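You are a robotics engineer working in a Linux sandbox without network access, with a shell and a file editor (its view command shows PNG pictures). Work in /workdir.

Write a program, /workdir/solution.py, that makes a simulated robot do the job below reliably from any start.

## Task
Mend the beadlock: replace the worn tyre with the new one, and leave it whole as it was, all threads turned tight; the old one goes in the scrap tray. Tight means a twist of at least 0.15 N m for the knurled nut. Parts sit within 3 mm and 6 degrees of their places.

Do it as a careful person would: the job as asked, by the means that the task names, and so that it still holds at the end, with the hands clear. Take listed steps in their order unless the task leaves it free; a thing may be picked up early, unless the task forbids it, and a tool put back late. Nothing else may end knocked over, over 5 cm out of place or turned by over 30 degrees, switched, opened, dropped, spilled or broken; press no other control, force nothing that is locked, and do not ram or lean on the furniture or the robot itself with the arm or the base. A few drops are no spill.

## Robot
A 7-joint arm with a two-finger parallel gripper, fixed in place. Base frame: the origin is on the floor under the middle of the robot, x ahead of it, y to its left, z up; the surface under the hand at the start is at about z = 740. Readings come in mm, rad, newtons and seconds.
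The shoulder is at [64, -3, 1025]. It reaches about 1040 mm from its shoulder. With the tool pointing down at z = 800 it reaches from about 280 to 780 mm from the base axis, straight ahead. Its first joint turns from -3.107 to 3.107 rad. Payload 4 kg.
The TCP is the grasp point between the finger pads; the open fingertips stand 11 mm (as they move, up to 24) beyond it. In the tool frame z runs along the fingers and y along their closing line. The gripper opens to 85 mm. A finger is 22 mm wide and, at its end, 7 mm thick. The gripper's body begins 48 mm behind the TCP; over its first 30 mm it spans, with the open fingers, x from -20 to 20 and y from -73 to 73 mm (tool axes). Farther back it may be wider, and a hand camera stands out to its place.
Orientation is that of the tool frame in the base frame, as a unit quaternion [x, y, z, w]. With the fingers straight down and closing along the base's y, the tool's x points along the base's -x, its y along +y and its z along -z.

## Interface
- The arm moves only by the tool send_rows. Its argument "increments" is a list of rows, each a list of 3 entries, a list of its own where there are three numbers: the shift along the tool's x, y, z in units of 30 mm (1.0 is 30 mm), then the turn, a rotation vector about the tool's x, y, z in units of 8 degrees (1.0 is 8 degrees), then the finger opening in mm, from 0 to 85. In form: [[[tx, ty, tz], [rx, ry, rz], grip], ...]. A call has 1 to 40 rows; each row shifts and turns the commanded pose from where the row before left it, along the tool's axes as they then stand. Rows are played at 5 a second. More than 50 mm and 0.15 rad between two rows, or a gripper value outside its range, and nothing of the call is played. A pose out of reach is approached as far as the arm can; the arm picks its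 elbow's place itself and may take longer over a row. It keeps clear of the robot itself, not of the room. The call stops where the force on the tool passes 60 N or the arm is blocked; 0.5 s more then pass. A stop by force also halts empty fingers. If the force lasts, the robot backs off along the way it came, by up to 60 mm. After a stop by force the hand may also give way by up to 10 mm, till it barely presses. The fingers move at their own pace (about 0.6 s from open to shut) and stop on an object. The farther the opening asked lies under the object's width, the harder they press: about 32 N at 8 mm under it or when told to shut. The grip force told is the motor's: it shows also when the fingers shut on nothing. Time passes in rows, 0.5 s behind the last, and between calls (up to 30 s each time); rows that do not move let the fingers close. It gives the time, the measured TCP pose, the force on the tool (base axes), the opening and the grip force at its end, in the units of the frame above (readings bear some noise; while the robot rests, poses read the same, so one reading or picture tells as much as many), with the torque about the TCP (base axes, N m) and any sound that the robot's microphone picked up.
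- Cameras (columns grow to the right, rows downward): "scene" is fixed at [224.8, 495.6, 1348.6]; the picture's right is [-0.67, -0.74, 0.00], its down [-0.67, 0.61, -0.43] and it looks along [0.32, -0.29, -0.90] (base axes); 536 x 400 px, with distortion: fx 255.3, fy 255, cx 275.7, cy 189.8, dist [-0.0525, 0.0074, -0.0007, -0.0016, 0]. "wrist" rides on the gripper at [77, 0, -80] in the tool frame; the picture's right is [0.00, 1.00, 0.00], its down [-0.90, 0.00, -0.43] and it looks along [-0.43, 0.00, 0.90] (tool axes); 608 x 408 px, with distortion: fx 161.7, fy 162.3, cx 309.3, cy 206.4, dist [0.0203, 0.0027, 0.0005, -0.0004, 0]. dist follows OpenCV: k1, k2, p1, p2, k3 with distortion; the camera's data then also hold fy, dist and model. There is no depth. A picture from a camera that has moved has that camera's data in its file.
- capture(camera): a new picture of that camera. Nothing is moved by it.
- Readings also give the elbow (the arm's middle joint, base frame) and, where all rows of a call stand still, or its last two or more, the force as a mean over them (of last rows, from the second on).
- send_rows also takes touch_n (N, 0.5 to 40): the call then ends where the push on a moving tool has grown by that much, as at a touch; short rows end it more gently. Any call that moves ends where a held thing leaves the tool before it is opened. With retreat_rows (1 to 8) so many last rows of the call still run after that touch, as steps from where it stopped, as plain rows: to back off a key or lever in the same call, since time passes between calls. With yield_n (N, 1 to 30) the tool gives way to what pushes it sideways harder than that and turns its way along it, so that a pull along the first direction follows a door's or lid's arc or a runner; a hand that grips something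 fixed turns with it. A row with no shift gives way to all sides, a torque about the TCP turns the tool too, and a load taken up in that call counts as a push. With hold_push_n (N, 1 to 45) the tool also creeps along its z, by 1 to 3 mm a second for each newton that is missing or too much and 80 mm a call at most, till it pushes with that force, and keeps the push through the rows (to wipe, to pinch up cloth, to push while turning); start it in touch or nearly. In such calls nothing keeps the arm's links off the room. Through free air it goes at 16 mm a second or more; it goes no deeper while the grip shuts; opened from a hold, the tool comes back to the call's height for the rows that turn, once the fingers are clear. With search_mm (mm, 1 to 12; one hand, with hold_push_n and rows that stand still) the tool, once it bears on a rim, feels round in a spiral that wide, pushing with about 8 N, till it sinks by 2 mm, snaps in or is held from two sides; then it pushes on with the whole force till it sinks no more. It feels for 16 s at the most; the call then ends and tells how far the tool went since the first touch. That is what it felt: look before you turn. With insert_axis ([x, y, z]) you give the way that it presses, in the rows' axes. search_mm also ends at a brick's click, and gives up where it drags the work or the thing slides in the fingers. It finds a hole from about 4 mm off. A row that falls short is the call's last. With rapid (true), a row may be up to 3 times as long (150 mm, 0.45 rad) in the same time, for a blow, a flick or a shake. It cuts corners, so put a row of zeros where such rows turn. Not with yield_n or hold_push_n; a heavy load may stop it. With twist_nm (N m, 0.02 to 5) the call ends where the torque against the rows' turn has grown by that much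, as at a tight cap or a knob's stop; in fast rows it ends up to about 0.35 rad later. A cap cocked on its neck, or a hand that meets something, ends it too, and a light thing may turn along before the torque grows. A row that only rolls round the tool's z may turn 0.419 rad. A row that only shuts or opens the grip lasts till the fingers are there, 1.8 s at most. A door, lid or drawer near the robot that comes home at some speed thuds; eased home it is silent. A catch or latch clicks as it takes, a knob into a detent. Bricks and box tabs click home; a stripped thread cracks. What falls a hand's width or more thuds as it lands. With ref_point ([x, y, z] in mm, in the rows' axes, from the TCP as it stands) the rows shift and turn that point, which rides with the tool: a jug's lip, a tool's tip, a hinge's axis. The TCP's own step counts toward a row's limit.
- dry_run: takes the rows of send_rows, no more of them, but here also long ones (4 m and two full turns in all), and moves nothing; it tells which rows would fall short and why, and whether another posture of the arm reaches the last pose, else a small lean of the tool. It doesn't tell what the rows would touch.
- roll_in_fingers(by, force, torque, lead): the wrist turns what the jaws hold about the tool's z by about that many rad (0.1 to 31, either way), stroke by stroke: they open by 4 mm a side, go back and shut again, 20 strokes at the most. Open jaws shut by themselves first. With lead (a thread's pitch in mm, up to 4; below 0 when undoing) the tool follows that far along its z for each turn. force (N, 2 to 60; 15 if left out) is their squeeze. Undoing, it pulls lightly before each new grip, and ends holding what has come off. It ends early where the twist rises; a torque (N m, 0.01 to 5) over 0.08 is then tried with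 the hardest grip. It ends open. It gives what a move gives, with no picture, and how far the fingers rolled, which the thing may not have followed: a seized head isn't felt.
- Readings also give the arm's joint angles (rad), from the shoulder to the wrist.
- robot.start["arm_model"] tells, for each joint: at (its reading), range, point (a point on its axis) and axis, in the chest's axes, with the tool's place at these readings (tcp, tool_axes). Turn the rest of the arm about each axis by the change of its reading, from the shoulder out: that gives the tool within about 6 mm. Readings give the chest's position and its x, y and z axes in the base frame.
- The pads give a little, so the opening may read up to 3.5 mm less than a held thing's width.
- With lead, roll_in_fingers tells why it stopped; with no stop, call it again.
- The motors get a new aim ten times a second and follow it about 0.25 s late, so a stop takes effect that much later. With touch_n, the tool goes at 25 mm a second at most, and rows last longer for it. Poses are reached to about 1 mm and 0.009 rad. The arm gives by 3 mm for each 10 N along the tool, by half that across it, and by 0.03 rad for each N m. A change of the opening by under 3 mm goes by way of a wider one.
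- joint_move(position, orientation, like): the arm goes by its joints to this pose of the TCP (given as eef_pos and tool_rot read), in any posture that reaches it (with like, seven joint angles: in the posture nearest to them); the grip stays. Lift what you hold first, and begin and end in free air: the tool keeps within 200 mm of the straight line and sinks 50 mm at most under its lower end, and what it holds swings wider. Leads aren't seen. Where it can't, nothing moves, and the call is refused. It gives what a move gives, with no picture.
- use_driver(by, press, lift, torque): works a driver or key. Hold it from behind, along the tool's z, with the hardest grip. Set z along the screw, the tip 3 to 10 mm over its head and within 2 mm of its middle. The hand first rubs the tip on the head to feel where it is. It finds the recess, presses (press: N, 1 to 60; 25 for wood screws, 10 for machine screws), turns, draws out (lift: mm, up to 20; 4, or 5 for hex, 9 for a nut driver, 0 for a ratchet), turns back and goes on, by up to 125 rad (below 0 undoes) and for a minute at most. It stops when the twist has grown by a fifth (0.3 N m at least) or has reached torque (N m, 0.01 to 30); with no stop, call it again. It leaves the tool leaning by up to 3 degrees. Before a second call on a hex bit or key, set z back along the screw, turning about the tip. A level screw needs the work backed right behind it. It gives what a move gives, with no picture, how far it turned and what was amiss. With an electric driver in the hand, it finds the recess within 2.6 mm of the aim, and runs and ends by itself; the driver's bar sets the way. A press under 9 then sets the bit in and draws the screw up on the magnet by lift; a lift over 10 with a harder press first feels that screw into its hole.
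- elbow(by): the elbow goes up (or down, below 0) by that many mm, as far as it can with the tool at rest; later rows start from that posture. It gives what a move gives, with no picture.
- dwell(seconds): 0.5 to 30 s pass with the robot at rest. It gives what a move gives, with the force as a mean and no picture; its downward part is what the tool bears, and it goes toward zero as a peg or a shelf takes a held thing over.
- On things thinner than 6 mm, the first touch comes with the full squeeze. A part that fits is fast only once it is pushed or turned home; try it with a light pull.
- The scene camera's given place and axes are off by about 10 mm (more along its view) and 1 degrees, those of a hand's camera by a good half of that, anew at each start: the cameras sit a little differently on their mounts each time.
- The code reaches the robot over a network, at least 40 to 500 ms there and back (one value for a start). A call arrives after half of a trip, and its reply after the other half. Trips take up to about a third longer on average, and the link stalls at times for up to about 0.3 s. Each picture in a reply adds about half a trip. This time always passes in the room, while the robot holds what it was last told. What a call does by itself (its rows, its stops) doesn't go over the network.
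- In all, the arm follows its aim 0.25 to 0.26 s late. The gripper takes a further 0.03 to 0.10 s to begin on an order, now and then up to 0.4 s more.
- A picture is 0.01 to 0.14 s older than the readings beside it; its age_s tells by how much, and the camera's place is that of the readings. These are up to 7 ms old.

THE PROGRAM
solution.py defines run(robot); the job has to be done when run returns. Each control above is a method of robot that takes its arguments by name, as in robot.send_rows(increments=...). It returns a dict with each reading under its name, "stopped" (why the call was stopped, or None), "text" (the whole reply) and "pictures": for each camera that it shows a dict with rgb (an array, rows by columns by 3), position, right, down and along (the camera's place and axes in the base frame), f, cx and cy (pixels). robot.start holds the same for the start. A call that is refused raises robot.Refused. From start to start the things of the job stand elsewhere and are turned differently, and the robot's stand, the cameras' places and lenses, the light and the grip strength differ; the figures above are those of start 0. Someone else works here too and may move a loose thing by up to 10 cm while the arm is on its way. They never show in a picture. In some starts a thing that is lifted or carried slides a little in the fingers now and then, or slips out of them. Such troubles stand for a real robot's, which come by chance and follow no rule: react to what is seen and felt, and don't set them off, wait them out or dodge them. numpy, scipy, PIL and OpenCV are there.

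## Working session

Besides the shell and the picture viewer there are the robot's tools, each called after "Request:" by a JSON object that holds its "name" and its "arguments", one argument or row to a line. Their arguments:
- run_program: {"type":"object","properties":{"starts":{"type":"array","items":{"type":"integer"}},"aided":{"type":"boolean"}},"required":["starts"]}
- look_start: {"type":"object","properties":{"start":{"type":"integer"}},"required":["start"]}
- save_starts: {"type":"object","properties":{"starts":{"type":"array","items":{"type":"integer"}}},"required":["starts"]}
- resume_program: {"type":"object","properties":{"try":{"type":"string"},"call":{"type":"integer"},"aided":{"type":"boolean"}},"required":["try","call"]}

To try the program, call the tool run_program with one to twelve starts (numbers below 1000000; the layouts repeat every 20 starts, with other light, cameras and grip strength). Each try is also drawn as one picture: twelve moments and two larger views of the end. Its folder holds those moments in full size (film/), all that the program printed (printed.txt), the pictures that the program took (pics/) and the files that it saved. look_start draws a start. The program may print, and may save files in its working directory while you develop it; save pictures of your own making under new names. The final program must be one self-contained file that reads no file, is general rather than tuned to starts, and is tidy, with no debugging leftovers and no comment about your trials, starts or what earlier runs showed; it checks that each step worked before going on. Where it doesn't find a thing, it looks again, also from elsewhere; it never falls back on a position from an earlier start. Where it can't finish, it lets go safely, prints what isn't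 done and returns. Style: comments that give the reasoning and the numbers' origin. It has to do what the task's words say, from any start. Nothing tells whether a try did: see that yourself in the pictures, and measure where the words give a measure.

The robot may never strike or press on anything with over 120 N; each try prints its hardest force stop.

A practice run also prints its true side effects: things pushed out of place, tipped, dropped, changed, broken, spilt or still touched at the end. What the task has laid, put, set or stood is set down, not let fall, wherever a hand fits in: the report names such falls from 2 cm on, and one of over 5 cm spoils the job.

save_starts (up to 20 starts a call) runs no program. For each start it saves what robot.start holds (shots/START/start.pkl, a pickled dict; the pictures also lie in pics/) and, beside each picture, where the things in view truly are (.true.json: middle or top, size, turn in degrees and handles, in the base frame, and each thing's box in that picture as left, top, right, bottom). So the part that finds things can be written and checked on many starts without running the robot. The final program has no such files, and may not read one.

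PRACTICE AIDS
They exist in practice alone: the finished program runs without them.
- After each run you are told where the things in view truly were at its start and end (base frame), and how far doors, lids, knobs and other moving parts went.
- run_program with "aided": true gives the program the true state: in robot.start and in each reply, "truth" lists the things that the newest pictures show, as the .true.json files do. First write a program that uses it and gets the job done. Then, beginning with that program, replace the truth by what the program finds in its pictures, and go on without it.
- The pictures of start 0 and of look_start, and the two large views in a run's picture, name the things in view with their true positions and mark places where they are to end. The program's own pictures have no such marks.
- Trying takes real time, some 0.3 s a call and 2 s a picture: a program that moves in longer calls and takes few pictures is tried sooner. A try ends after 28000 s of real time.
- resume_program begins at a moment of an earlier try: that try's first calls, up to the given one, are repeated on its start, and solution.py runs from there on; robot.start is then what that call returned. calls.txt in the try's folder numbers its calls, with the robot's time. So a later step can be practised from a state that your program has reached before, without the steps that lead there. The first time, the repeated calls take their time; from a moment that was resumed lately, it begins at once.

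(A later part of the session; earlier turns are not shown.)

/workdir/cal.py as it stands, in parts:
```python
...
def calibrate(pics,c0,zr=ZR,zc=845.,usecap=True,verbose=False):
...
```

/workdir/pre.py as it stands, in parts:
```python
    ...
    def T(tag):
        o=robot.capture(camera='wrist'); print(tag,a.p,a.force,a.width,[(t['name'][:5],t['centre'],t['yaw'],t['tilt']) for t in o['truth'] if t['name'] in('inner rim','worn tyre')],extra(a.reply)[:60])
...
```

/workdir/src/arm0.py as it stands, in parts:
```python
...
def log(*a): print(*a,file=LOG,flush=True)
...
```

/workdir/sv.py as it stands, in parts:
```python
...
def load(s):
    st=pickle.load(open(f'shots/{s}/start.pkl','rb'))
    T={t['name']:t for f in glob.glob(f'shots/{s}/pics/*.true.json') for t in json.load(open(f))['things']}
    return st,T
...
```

View /workdir/v/t.png

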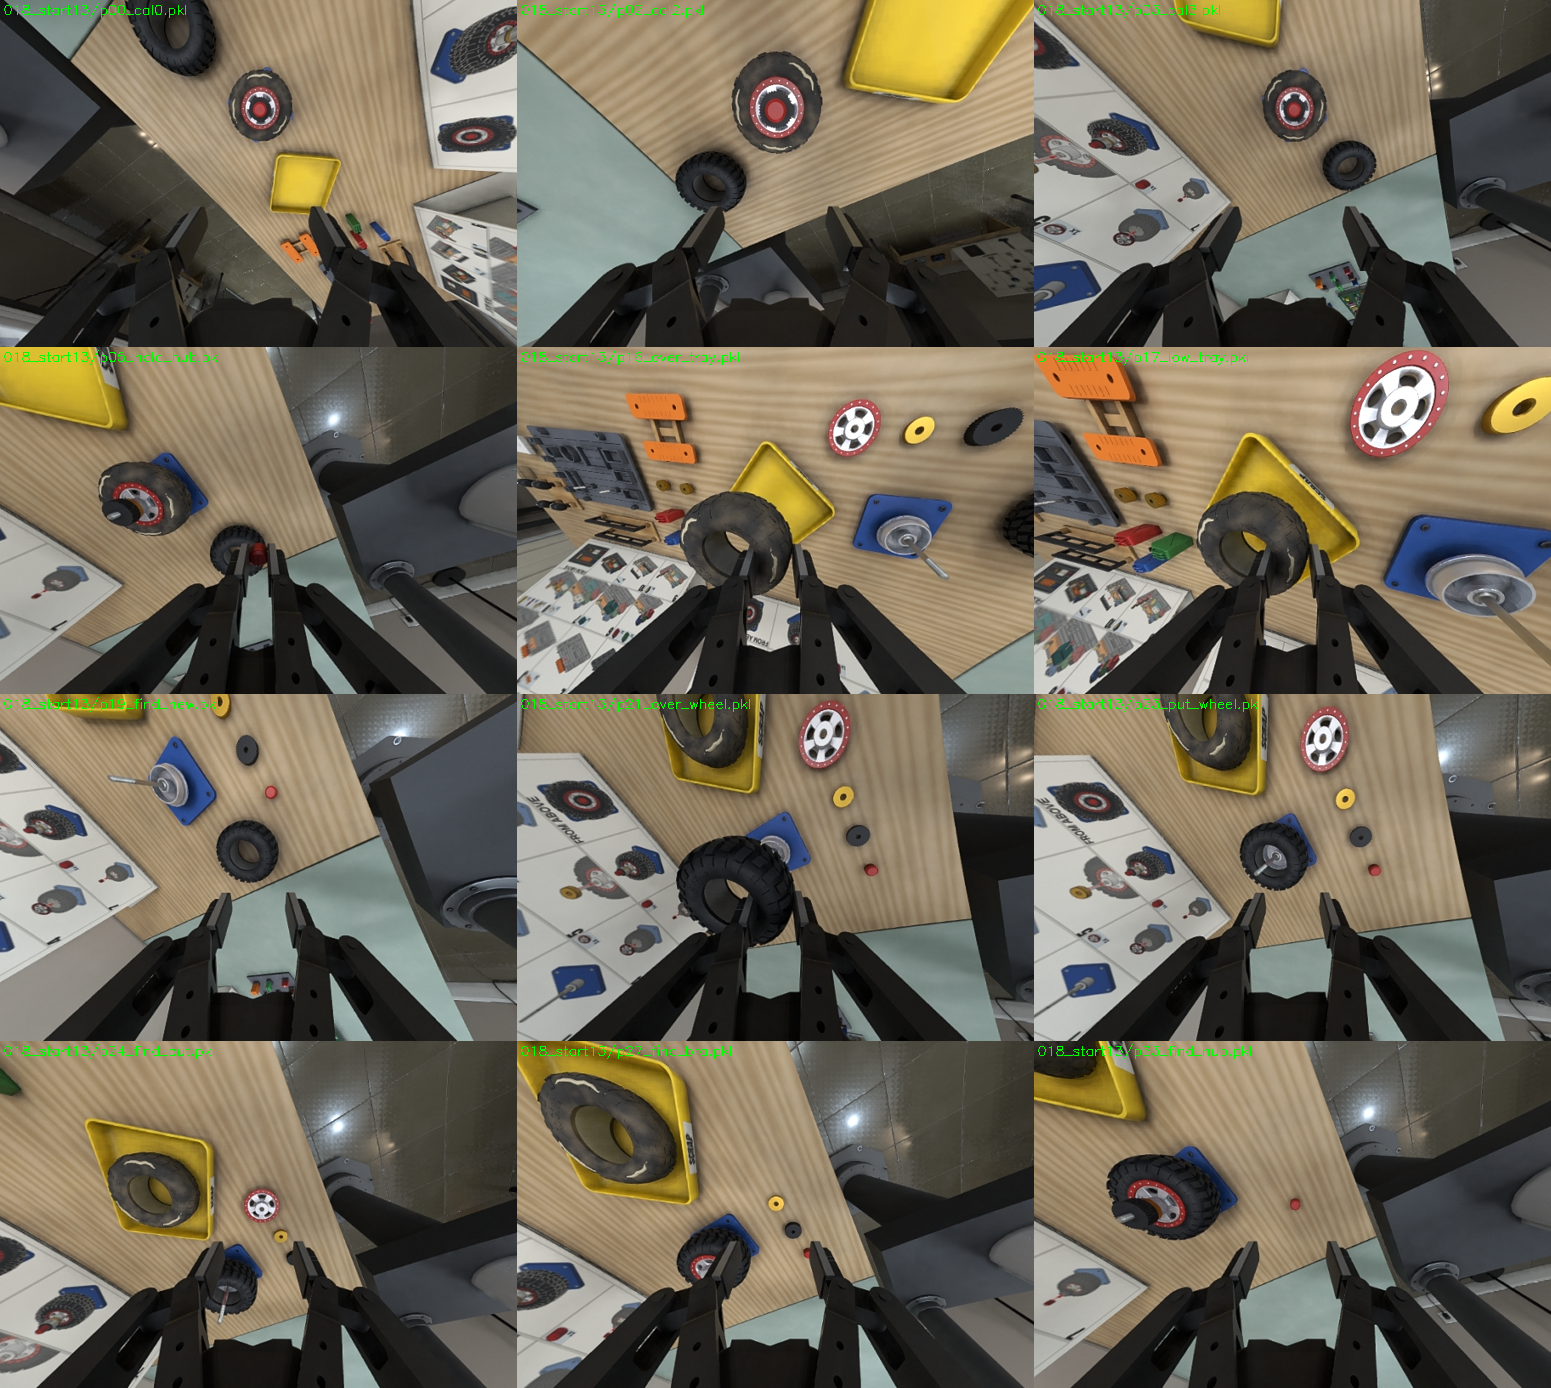

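```bash
cd /workdir && cat > src/a_head.py <<'E'
"""Mend the beadlock wheel: take the stack apart, change the tyre, build it up again.

The wheel stands on a threaded spindle.  From the top: hub cap (snapped on),
knurled nut (threaded), brass weight, outer rim, tyre, inner rim (all loose).
Lengths are in mm, angles in rad, forces in N, and places in the base frame.
"""
from collections import namedtuple

import cv2
import numpy as np
from scipy import ndimage
from scipy.optimize import least_squares
from scipy.spatial.transform import Rotation

# ---------------------------------------------------------------- the things
# Heights and diameters are the parts' own dimensions; they say nothing about
# where anything stands, which always comes from the pictures.
TABLE = 740.0                 # given with the task
SPINDLE_TOP = TABLE + 105.0
RING_Z = TABLE + 68.0         # upper face of the outer rim's red ring, on the wheel

# outline: (radius, height) of the circles whose hull is the part's silhouette.
# hole: radius inside which the part need not show its colour.
# seat: height of its underside on the wheel.
# hold: TCP above its underside.  The fingertips reach 23 to 24 mm beyond the
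#   TCP, so that they end 1 mm above the table; on the rim they hold the hub.
# width: what the jaws read on it.  opening: the jaws' gap for passing over it.
Part = namedtuple('Part', 'name colour outline hole seat hold width opening')
CAP = Part('hub cap', 'red', ((8.5, 0), (8.5, 11), (7, 13)), 0, TABLE + 96, 25.5, 17, 40)
NUT = Part('knurled nut', 'dark', ((15, 0), (15, 11)), 5, TABLE + 84, 25.0, 29.5, 46)
WEIGHT = Part('brass weight', 'yellow', ((13, 0), (13, 7)), 5, TABLE + 77, 25.0, 25.5, 44)
RIM = Part('outer rim', 'red', ((29, 10), (29, 13)), 23, TABLE + 55, 36.0, 20, 33)
TYRE = Part('tyre', 'dark', ((44, 1), (50, 6), (52, 13), (52, 31), (50, 38), (44, 43)),
            30, TABLE + 23, 45.5, 31.5, 48)
TRAY_SIZE = np.array([150.0, 136.0])   # outer size at the lip
TRAY_FLOOR, TRAY_LIP = TABLE + 4.0, TABLE + 26.0

UP = np.array([0.0, 0.0, 1.0])


def at(xy, z):
    return np.array([xy[0], xy[1], z], float)


def heading(angle):
    return np.stack([np.cos(angle), np.sin(angle)], -1)


def bearing(xy):
    """Direction of a place as seen from the shoulder, which is at x = 64."""
    return float(np.arctan2(xy[1], xy[0] - 64.0))


def wrap(angle):
    return (angle + np.pi) % (2 * np.pi) - np.pi


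def gap(a, b):
    return float(np.hypot(a[0] - b[0], a[1] - b[1]))


def radius(part):
    return max(r for r, _ in part.outline)


def height(part):
    return max(z for _, z in part.outline)


def fingertip(width):
    """How far the fingertips stand beyond the TCP: 24 mm shut, 11 mm wide open."""
    return float(np.interp(width, [17, 30, 45, 60, 85], [24.2, 23.4, 21.8, 18.9, 11.0]))


def tool_axes(yaw, lean=0.0):
    """Fingers down, the camera's side towards `yaw`; `lean` tips the hand towards its +y."""
    c, s = np.cos(yaw), np.sin(yaw)
    upright = np.array([[c, s, 0], [s, -c, 0], [0, 0, -1.0]])
    return upright @ Rotation.from_rotvec([lean, 0, 0]).as_matrix()


E
cat > src/b_vision.py <<'E'
# -------------------------------------------------------------------- seeing
def stated_pose(picture):
    axes = np.array([picture['right'], picture['down'], picture['along']], float).T
    return np.array(picture['position'], float), Rotation.from_matrix(axes).as_matrix()


class View:
    """A picture with the lens and the pose of the camera that took it."""

    def __init__(self, picture, position, axes):
        self.rgb = picture['rgb'].astype(np.float32)
        self.lens = np.array([[picture['f'], 0, picture['cx']],
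                              [0, picture.get('fy', picture['f']), picture['cy']], [0, 0, 1.0]])
        self.dist = np.array(picture.get('dist', np.zeros(5)), float)
        self.nominal = position, axes
        self.position, self.axes = position, axes
        self.clear = np.ones(self.rgb.shape[:2], np.float32)   # 0 where the hand is in the way

    def correct(self, error):
        """Apply the mount's error: three shifts and three turns, in the camera's axes."""
        position, axes = self.nominal
        self.position = position + axes @ error[:3]
        self.axes = axes @ Rotation.from_rotvec(error[3:6]).as_matrix()

    def project(self, points):
        d = (np.asarray(points, float) - self.position) @ self.axes
        depth = np.maximum(d[..., 2], 1e-3)
        x, y = d[..., 0] / depth, d[..., 1] / depth
        k1, k2, p1, p2, k3 = self.dist
        r2 = np.minimum(x * x + y * y, 6.0)     # the polynomial only holds within the picture
        k = 1 + r2 * (k1 + r2 * (k2 + r2 * k3))
        x, y = (x * k + 2 * p1 * x * y + p2 * (r2 + 2 * np.minimum(x * x, 6.0)),
                y * k + 2 * p2 * x * y + p1 * (r2 + 2 * np.minimum(y * y, 6.0)))
        return np.stack([x, y], -1) * np.diag(self.lens)[:2] + self.lens[:2, 2]

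    def onto(self, points, z):
        """Where the sight lines through these points meet the level z."""
        d = points - self.position
        return (self.position + d * ((z - self.position[2]) / d[..., 2:]))[..., :2]

    def sample(self, image, xy, z):
        """The image's values at the places xy (rows, columns, 2) of the level z."""
        uv = self.project(np.dstack([xy, np.full(xy.shape[:2], z)]))
        uv = np.clip(uv, -1e4, 1e4).astype(np.float32)
        return cv2.remap(image, uv[..., 0], uv[..., 1], cv2.INTER_LINEAR)

    def hide(self, points):
        """Rule out the part of the picture that the hull of these points covers."""
        hull = cv2.convexHull(np.clip(self.project(points), -3000, 3000).astype(np.int32))
        cv2.fillConvexPoly(self.clear, hull, 0)
        cv2.polylines(self.clear, [hull], True, 0, 5)

    def hide_hand(self, position, axes, width):
        """Fingers 22 wide, body 40 by 146 from 48 mm behind the TCP, as the task gives them."""
        half, tip = width / 2, fingertip(width)
        for side in (-1, 1):
            pad = [(12, half, tip), (12, half + 8, tip), (12, half, tip - 40),
                   (12, half + 12, tip - 40)]
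            link = [(14, half, tip - 36), (16, half + 22, tip - 36), (20, 75, -48),
                    (20, 75, -70), (20, min(half, 12), -48)]
            body = [(22, 0, -46), (22, 75, -46), (40, 0, -78), (40, 75, -78)]
            for piece in (pad, link, body):
                corners = np.array([(s * x, side * y, z) for x, y, z in piece for s in (-1, 1)])
                self.hide(position + corners @ axes.T)


def grid(centre, half, step):
    ticks = np.arange(-half, half + step / 2, step)
    return np.dstack(np.meshgrid(centre[0] + ticks, centre[1] + ticks))


def band(inner, outer, step):
    """Kernel that takes the mean over a ring."""
    n = int(outer / step) + 1
    r = np.hypot(*np.mgrid[-n:n + 1, -n:n + 1]) * step
    kernel = ((r >= inner) & (r <= outer)).astype(np.float32)
    return kernel / kernel.sum()


def smooth(image, kernel):
    return cv2.filter2D(image, -1, kernel, borderType=cv2.BORDER_CONSTANT)


def ramp(value, low, high):
    return np.clip((value - low) / (high - low), 0, 1).astype(np.float32)


def peaks(score, places, apart, count):
    """The best `count` local maxima, as (score, place)."""
    score, found = score.copy(), []
    for _ in range(count):
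        k = np.unravel_index(score.argmax(), score.shape)
        found.append((float(score[k]), places[k]))
        score[np.linalg.norm(places - places[k], axis=2) < apart] = -np.inf
    return found


def shades(rgb, wood):
    """How much each pixel shows each of the parts' colours, from 0 to 1.

    Colours are logarithmic ratios to the table's wood, which takes out the light
    and the camera's colour cast.  Each ramp starts above the wood's own grain and
    shadows and ends at the part's colour under glare.
    """
    r, g, b = np.moveaxis(np.log((rgb + 8) / (wood + 8)), -1, 0)
    blue = ramp(b - r, 0.8, 1.1) * ramp(b, -0.7, -0.4)
    return {'red': ramp(r - g, 0.12, 0.45) * ramp(g - b, 0.45, 0.25) * ramp(r, -1.0, -0.7),
            'yellow': ramp(g - b, 0.10, 0.40) * ramp(r - g, 0.35, 0.2) * ramp(r, -0.9, -0.6),
            'dark': ramp(r, -0.30, -0.70) * (1 - blue),
            'blue': blue,
            'wood': ((np.abs(r - g) < 0.10) & (np.abs(g - b) < 0.13)
                     & (np.abs(g) < 0.6)).astype(np.float32)}


E
cat > ds.py <<'E'
import pickle,glob,numpy as np,cv2,os
for f in sorted(glob.glob('/workdir/src/[ab]_*.py')): exec(open(f).read())
np.set_printoptions(precision=2,suppress=True,linewidth=170)
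_a=np.radians(25.4); M0=np.array([[0,1,0],[-np.cos(_a),0,-np.sin(_a)],[-np.sin(_a),0,np.cos(_a)]]).T
def view(f,err=np.zeros(6)):
    p=pickle.load(open(f,'rb')); v=View(p,p['p']+p['R']@[77,0,-80],p['R']@M0); v.correct(err); v.hide_hand(p['p'],p['R'],p['w'])
    v.T={t['name']:t for t in p['truth'] or []}; v.pic=p; return v
def txy(v,n):
    t=v.T.get(n); return None if t is None else np.array(t.get('centre',t.get('top'))[:2])
def sheet(L,nc,f='v/t.png'):
    L=[np.clip(x,0,255).astype(np.uint8) for x in L]; L=[x if x.ndim==3 else np.dstack([x]*3) for x in L]
    while len(L)%nc: L.append(np.zeros_like(L[0]))
    cv2.imwrite(f,np.vstack([np.hstack(L[i:i+nc]) for i in range(0,len(L),nc)])[...,::-1])
E
cat > z.py <<'E'
from ds import *
import cal
L=[]
for s,n in ((3,'p14_find_wor'),(8,'p33_find_hub'),(7,'p03_cal3'),(0,'p12_hold_out')):
    P=[pickle.load(open(f,'rb')) for f in sorted(glob.glob(f'runs/018_start{s}/p*cal*.pkl'))]
    W=np.array([t['centre'] for t in P[0]['truth'] if t['name']=='hub cap'][0][:2])
    x,m,k=cal.calibrate(P,W); print(x[:3],x[6:8]-W,m)
    v0=view(f'runs/018_start{s}/p03_cal3.pkl',x[:6]); g=grid(W,150,3); r=np.linalg.norm(g-W,axis=2)
    ok=(v0.sample(v0.clear,g,740)>.99)&(r>80)&(r<150); wood=np.median(v0.sample(v0.rgb,g,740)[ok],0); print(wood)
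    v=view(f'runs/018_start{s}/{n}.pkl',x[:6]); S=shades(v.rgb,wood)
    L.append(v.rgb+(1-v.clear)[...,None]*[0,60,0])
    L.append(S['red'][...,None]*[255,0,0]+S['yellow'][...,None]*[255,255,0]+S['dark'][...,None]*[255,255,255]+S['blue'][...,None]*[0,0,255]+S['wood'][...,None]*[0,90,0])
sheet(L,2)
E
python3 z.py
```

```text
[-9.49  0.61 -9.34] [0.11 0.03] 0.14496238068257572
[191.35 174.19 127.09]
[ 2.67  6.95 -3.89] [0.07 0.36] 0.1334665470687746
[178.   149.16 115.19]
[-1.42 -7.45  1.95] [ 0.42 -0.32] 0.12496152679168837
[137.81 121.75  96.88]
[-0.97 -3.82 -9.48] [ 0.11 -0.27] 0.2030610328583844
[168.68 152.54 123.87]
```

View /workdir/v/t.png

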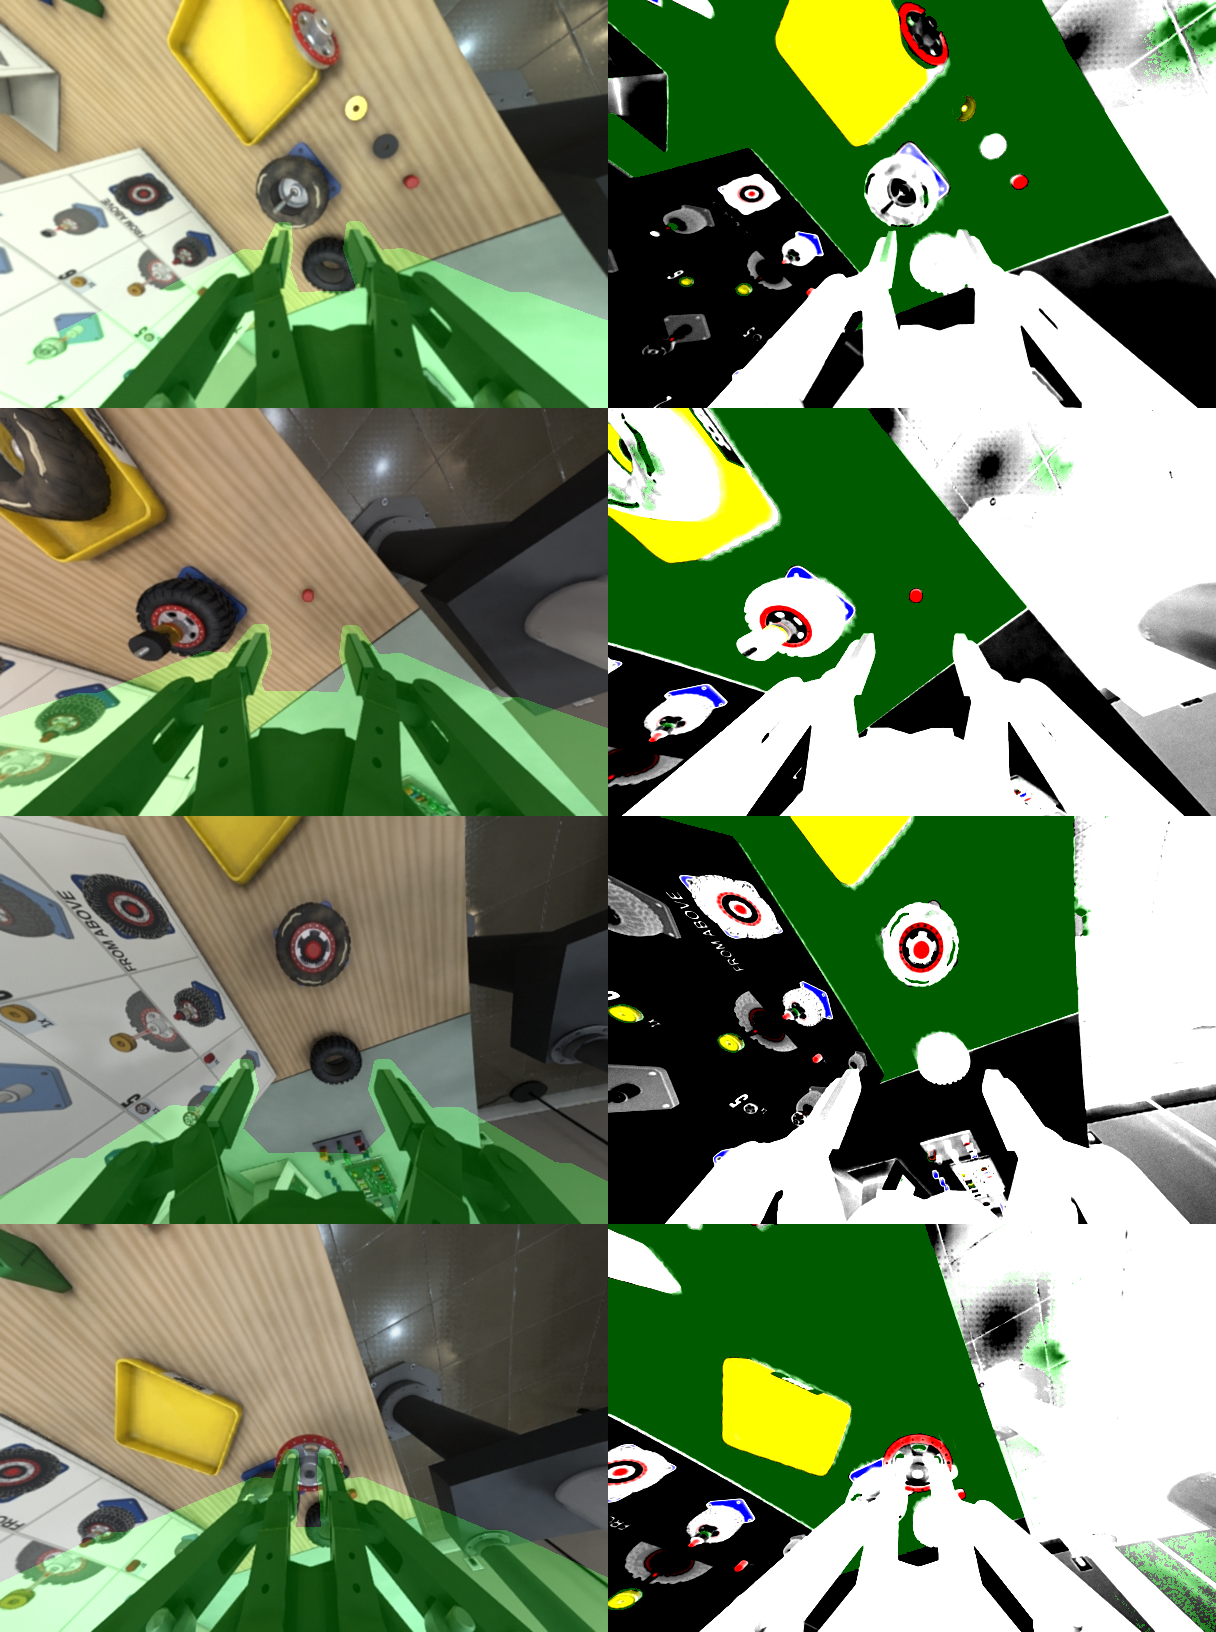

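```bash
cd /workdir && python3 - <<'E'
s=open('src/b_vision.py').read()
i=s.index('def shades')
s=s[:i]+'''def shades(rgb, wood):
    """How much each pixel shows each colour that matters here, from 0 to 1.

    Colours are logarithmic ratios to the table's wood, which takes out the light
    and the camera's colour cast.  Each ramp starts above the wood's own grain and
    shadows and ends at the thing's colour under glare.
    """
    r, g, b = np.moveaxis(np.log((rgb + 8) / (wood + 8)), -1, 0)
    blue = ramp(b - r, 0.7, 1.0) * ramp(b, -0.7, -0.4)
    yellow = ramp(g - b, 0.10, 0.35) * ramp(r - g, 0.35, 0.2) * ramp(r, -0.9, -0.6)
    shining_brass = ramp(g, 0.15, 0.30) * ramp(g - b, -0.15, 0.0) * ramp(r - g, -0.02, -0.08)
    return {'red': ramp(r - g, 0.12, 0.40) * ramp(g - b, 0.45, 0.25) * ramp(r, -1.0, -0.7),
            'yellow': np.maximum(yellow, shining_brass),
            'dark': ramp(r, -0.30, -0.65) * (1 - blue),
            'blue': blue,
            'white': ((r - g > -0.23) & (g - b < -0.13) & (g > -0.3)).astype(np.float32),
            'wood': ((np.abs(r - g) < 0.10) & (np.abs(g - b) < 0.13)
                     & (np.abs(g) < 0.5)).astype(np.float32)}


# Mixtures of red, green and blue that fall from a part of that colour to its
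# surroundings.  Unlike the shades they do not clip, so that edges stay in place.
CONTRAST = {'red': (1, -1, 0), 'yellow': (0.5, 0.5, -1), 'dark': (-1, 0, 0)}


def trace(view, colour, points, normals, z, reach):
    """Find the edge within `reach` of each point of the level z, along its normal.

    Returns the edge's distance from each point, and where an edge was seen.
    """
    step = 0.25
    t = np.arange(-reach - 1, reach + 1 + step / 2, step)
    line = points[:, None] + normals[:, None] * t[None, :, None]
    profile = view.sample(view.rgb, line, z) @ np.array(CONTRAST[colour], np.float32)
    fall = -ndimage.gaussian_filter1d(profile, 2.5, axis=1, order=1, mode='nearest')
    rows, k = np.arange(len(points)), fall[:, 4:-4].argmax(1) + 4
    before, peak, after = fall[rows, k - 1], fall[rows, k], fall[rows, k + 1]
    seen = (peak > before) & (peak >= after) & (view.sample(view.clear, line, z).min(1) > 0.99)
    if seen.any():
        seen &= peak > max(0.35 * np.median(peak[seen]), 0.3)
    vertex = 0.5 * (before - after) / np.minimum(before - 2 * peak + after, -1e-9)
    return t[k] + step * np.clip(vertex, -1, 1), seen


def silhouette(view, part, xy, base, normals):
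    """Points of the part's silhouette as the camera casts it on its middle level."""
    r, z = np.array(part.outline, float).T
    level = base + z.mean()
    scale = (level - view.position[2]) / (base + z - view.position[2])
    centres = view.position[:2] + np.outer(scale, xy - view.position[:2])
    k = (normals @ centres.T + r * scale).argmax(1)
    return centres[k] + normals * (r * scale)[k, None], level


Fit = namedtuple('Fit', 'xy share swell')


def fit_outline(view, part, xy, base):
    """Slide the part's silhouette onto the edges in the picture.

    share: how much of the visible silhouette lies on an edge, 0 if too little shows.
    swell: how much larger than the part's the radius came out.
    """
    normals = heading(np.linspace(0, 2 * np.pi, 60, endpoint=False))
    design = np.c_[normals, np.ones(len(normals))]
    slack = 0.8 + 0.02 * radius(part)       # knurls and tread blocks roughen the edge
    xy, swell, share = np.array(xy, float), 0.0, 0.0
    for reach in (4 * slack, 3 * slack, 2 * slack):
        points, level = silhouette(view, part, xy, base, normals)
        offset, seen = trace(view, part.colour, points, normals, level, reach)
        if seen.sum() < 20:
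            return Fit(xy, 0.0, 0.0)
        shift = least_squares(lambda x: design[seen] @ x - offset[seen], np.zeros(3),
                              loss='cauchy', f_scale=slack / 2).x
        xy, swell = xy + shift[:2], shift[2]
        visible = view.sample(view.clear, points[None], level)[0] > 0.99
        share = np.sum(seen & (np.abs(design @ shift - offset) < slack)) / max(visible.sum(), 40)
    return Fit(xy, float(share), float(swell))


def find_part(view, part, near, within, base=TABLE, shun=()):
    """The Fit of a part that lies flat on the level `base`, or None.

    A ring of its colour with none of that colour around it is a candidate; the
    silhouette then has to fit.  `shun` lists (place, distance) to leave out.
    """
    r = radius(part)
    step, margin = max(1.0, r / 20), 2 + 0.15 * r
    level = base + np.mean([z for _, z in part.outline])
    places = grid(near, within + r + 3 * margin, step)
    clear = view.sample(view.clear, places, level)
    colour = view.sample(view.shade[part.colour], places, level) * clear
    body, around = band(part.hole, r - 1, step), band(r + margin, r + 2.5 * margin, step)
    shown = smooth(clear, body)
    score = (smooth(colour, body) / np.maximum(shown, 0.7)
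             - smooth(colour, around) / np.maximum(smooth(clear, around), 0.3))
    score[np.linalg.norm(places - near, axis=2) > within] = 0
    for place, distance in shun:
        score[np.linalg.norm(places - place, axis=2) < distance] = 0
    for value, xy in peaks(score, places, r, 4):
        if value > 0.4:
            fit = fit_outline(view, part, xy, base)
            if fit.share > 0.6 and abs(fit.swell) < 1 + 0.04 * r:
                return fit
    return None


def find_tray(view, near, within):
    """(middle, direction of the long side) of the yellow tray, or None.

    Pixels that are hidden, or dark like a tyre in the tray, count for nothing.
    """
    step, level = 2.5, TRAY_LIP - 6
    places = grid(near, within + 115, step)
    clear = view.sample(view.clear, places, level)
    yellow = view.sample(view.shade['yellow'], places, level) * clear
    other = np.maximum(clear - yellow - view.sample(view.shade['dark'], places, level), 0)
    offsets, best = grid((0, 0), 115, step), (0.0, None, None)
    outside = np.linalg.norm(places - near, axis=2) > within
    for angle in np.radians(np.arange(0, 180, 3)):
        sides = np.abs(offsets @ heading(np.array([angle, angle + np.pi / 2])).T)
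        beyond = (sides - TRAY_SIZE / 2).max(2)
        inside = (beyond < 0).astype(np.float32)
        edge = ((beyond >= 0) & (beyond < 12)).astype(np.float32)
        score = (smooth(yellow - 2 * other, inside) - 2 * smooth(yellow, edge)) / inside.sum()
        score[outside] = 0
        k = np.unravel_index(score.argmax(), score.shape)
        if score[k] > best[0]:
            best = (float(score[k]), places[k], angle)
    return best


def wheel_candidates(view, near, within):
    """Places that look like the whole wheel from above: a red ring in a dark tyre.

    The wheels printed on the leaflet have half the size, and score far lower.
    """
    step = 2.0
    places = grid(near, within + 70, step)
    rgb = view.sample(view.rgb, places, RING_Z) + 8
    r, g, b = np.moveaxis(np.log(rgb), -1, 0)
    red = ramp(np.minimum(r - g, r - 2 * g + b), 0.08, 0.35)
    tyre = band(35, 47, step)
    darker = smooth(g, band(58, 68, step)) - smooth(g, tyre)
    brighter_hub = smooth(r, band(0, 28, step)) - smooth(r, tyre)
    score = ((smooth(red, band(23, 29, step)) - smooth(red, tyre)).clip(0)
             * ramp(darker, 0, 0.5) * ramp(brighter_hub, 0, 0.4))
    score *= smooth(view.sample(view.clear, places, RING_Z), band(0, 50, step)) > 0.8
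    return peaks(score, places, 60, 3)


def calibrate(views, guesses):
    """Find the spindle's axis and the hand camera's mounting error together.

    The mount is off by several mm.  Seen with the hand turned different ways, that
    error turns with the hand while the wheel stays, which tells the two apart.
    The marks are both edges of the red ring, with radii of about 29 and 23 mm.
    Returns the error, the axis and the median misfit of the edge points.
    """
    normals = heading(np.linspace(0, 2 * np.pi, 90, endpoint=False))
    x = np.r_[np.zeros(6), np.mean(guesses, 0), 29.0, 22.7]
    for reach in (3.0, 1.5, 1.2):
        marks = []
        for view, centre in zip(views, guesses):
            for k, sign in ((8, 1), (9, -1)):
                points = centre + x[k] * normals
                offset, seen = trace(view, 'red', points, sign * normals, RING_Z, reach)
                edge = np.c_[points + sign * normals * offset[:, None], np.full(90, RING_Z)]
                for z, r in ((NUT.seat, 17), (CAP.seat, 17), (CAP.seat + height(CAP), 11)):
                    seen &= np.linalg.norm(view.onto(edge, z) - centre, axis=1) > r   # hidden
                marks.append((view, k, (edge[seen] - view.position) @ view.axes))
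        if min(len(rays) for _, _, rays in marks) < 20:
            return x[:6], x[6:8], np.inf

        def misfit(x):
            errors = []
            for view, k, rays in marks:
                view.correct(x[:6])
                hits = view.onto(view.position + rays @ view.axes.T, RING_Z)
                errors.append(np.linalg.norm(hits - x[6:8], axis=1) - x[k])
            # Edges are good to 0.3 mm, the mount to about 6 mm and half a degree.
            return np.concatenate(errors + [x[:3] * 0.3 / 6, x[3:6] * 0.3 / 0.008])

        x = least_squares(misfit, x, loss='soft_l1', f_scale=0.3, x_scale='jac').x
        residual = float(np.median(np.abs(misfit(x))))
        guesses = [x[6:8]] * len(views)
    return x[:6], x[6:8], residual


'''
open('src/b_vision.py','w').write(s)
E
cat >> ds.py <<'E'
import json
_C={}
def setup(d):
    if d in _C: return _C[d]
    fs=sorted(glob.glob(d+'/p*cal*.pkl')) or [d+'/%s.pkl'%n for n in('survey','c0','c1','c3','c4')]
    V=[view(f) for f in fs]; W=txy(V[0],'hub cap')
    C=[wheel_candidates(v,W,40)[0] for v in V]
    err,axis,res=calibrate(V,[c[1] for c in C])
    g=grid(W,150,3); r=np.linalg.norm(g-W,axis=2)
    wood=np.median(np.vstack([v.sample(v.rgb,g,740)[(v.sample(v.clear,g,740)>.99)&(r>80)&(r<150)] for v in V]),0)
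    _C[d]=(err,axis,res,wood,W,[round(c[0],2) for c in C]); return _C[d]
def cview(f):
    err,axis,res,wood,W,_=setup(os.path.dirname(f)); v=view(f,err); v.shade=shades(v.rgb,wood); return v
E
cat > z.py <<'E'
from ds import *
import time
for s in range(20):
    st=pickle.load(open(f'shots/{s}/start.pkl','rb')); T={t['name']:t for f in glob.glob(f'shots/{s}/pics/*.true.json') for t in json.load(open(f))['things']}
    p=st['pictures']['scene']; v=View(p,*stated_pose(p)); W=np.array(T['worn tyre']['centre'][:2]); t=time.time()
    C=wheel_candidates(v,np.array([64.,0]),800); print(s,[(round(a,2),round(gap(b,W))) for a,b in C],end='; ' if s%2==0 else '\n')
for d in sorted(glob.glob('runs/014*')+glob.glob('runs/018*')):
    err,axis,res,wood,W,sc=setup(d); print(d,err[:3],axis-W,round(res,2),wood,sc)
E
python3 z.py
```

```text
0 [(0.77, 6), (0.07, 400), (0.01, 348)]; 1 [(0.87, 6), (0.0, 977), (0.0, 1060)]
2 [(0.87, 15), (0.07, 864), (0.04, 1388)]; 3 [(0.82, 12), (0.02, 501), (0.01, 271)]
4 [(0.94, 2), (0.04, 836), (0.01, 491)]; 5 [(0.53, 4), (0.06, 400), (0.01, 240)]
6 [(0.84, 9), (0.07, 858), (0.02, 513)]; 7 [(0.95, 7), (0.07, 411), (0.03, 217)]
8 [(0.95, 5), (0.1, 831), (0.03, 484)]; 9 [(0.66, 14), (0.06, 430), (0.0, 267)]
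10 [(0.65, 15), (0.03, 406), (0.02, 293)]; 11 [(0.64, 16), (0.09, 374), (0.02, 324)]
12 [(0.8, 24), (0.04, 363), (0.01, 206)]; 13 [(0.49, 2), (0.09, 390), (0.03, 339)]
14 [(0.94, 1), (0.06, 271), (0.0, 225)]; 15 [(0.44, 7), (0.05, 403), (0.01, 567)]
16 [(0.67, 8), (0.04, 417), (0.01, 296)]; 17 [(0.76, 15), (0.07, 395), (0.01, 297)]
18 [(0.78, 17), (0.01, 507), (0.01, 522)]; 19 [(0.64, 8), (0.08, 866), (0.03, 274)]
runs/014_start1 [-0.35 -0.93 12.42] [0.18 0.15] 0.11 [167.75 136.12 101.49] [0.92, 0.82, 0.18, 0.23, 0.85]
runs/014_start12 [-2.56  0.46  8.69] [ 0.29 -0.02] 0.13 [174.3  151.9  115.56] [0.85, 0.82, 0.27, 0.37, 0.82]
runs/014_start15 [-2.21  7.43 -3.16] [ 0.24 -0.1 ] 0.11 [167.53 145.03  97.34] [0.87, 0.82, 0.28, 0.24, 0.81]
runs/014_start17 [ -1.15   1.89 -10.02] [ 0.26 -0.  ] 0.13 [159.45 145.08 115.69] [0.89, 0.7, 0.08, 0.15, 0.67]
runs/014_start18 [-1.79  0.28  8.7 ] [-0.07 -0.1 ] 0.13 [171.25 154.14 124.28] [0.9, 0.86, 0.28, 0.31, 0.85]
runs/014_start19 [2.48 1.34 0.35] [ 0.2  -0.21] 0.12 [217.83 184.66 141.61] [0.93, 0.94, 0.28, 0.21, 0.97]
runs/014_start2 [ 4.57  2.54 -3.08] [ 0.26 -0.01] 0.14 [150.19 135.8  106.47] [0.94, 0.94, 0.27, 0.34, 0.9]
runs/014_start3 [-8.53  0.75 -9.44] [-0.02  0.  ] 0.13 [188.12 170.16 122.7 ] [0.8, 0.6, 0.09, 0.07, 0.56]
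runs/014_start5 [4.21 4.38 5.54] [ 0.26 -0.09] 0.12 [195.61 176.68 136.09] [0.91, 0.89, 0.36, 0.42, 0.88]
runs/014_start6 [ 3.44 -4.11  5.41] [ 0.18 -0.23] 0.12 [164.12 137.9  103.16] [0.92, 0.89, 0.19, 0.28, 0.86]
runs/018_start0 [-1.16 -3.58 -9.33] [ 0.1  -0.31] 0.2 [176.59 159.67 129.13] [0.96, 0.27, 0.86, 0.97, 0.28]
runs/018_start13 [ 3.42 -1.73  0.38] [ 0.08 -0.14] 0.12 [155.99 136.55 106.01] [0.98, 0.37, 0.98, 0.99, 0.47]
runs/018_start2 [ 4.24  3.23 -1.85] [ 0.28 -0.19] 0.13 [152.31 137.83 108.59] [0.96, 0.47, 0.93, 0.97, 0.39]
runs/018_start3 [-9.43  0.54 -9.34] [0.13 0.01] 0.15 [190.76 172.97 125.5 ] [0.83, 0.28, 0.66, 0.88, 0.31]
runs/018_start7 [-1.34 -7.39  2.  ] [ 0.41 -0.31] 0.13 [140.76 124.31  98.79] [0.93, 0.43, 0.92, 0.96, 0.43]
runs/018_start8 [ 2.94  6.93 -3.93] [0.08 0.35] 0.14 [176.61 148.26 113.88] [0.97, 0.39, 0.92, 0.95, 0.44]
```

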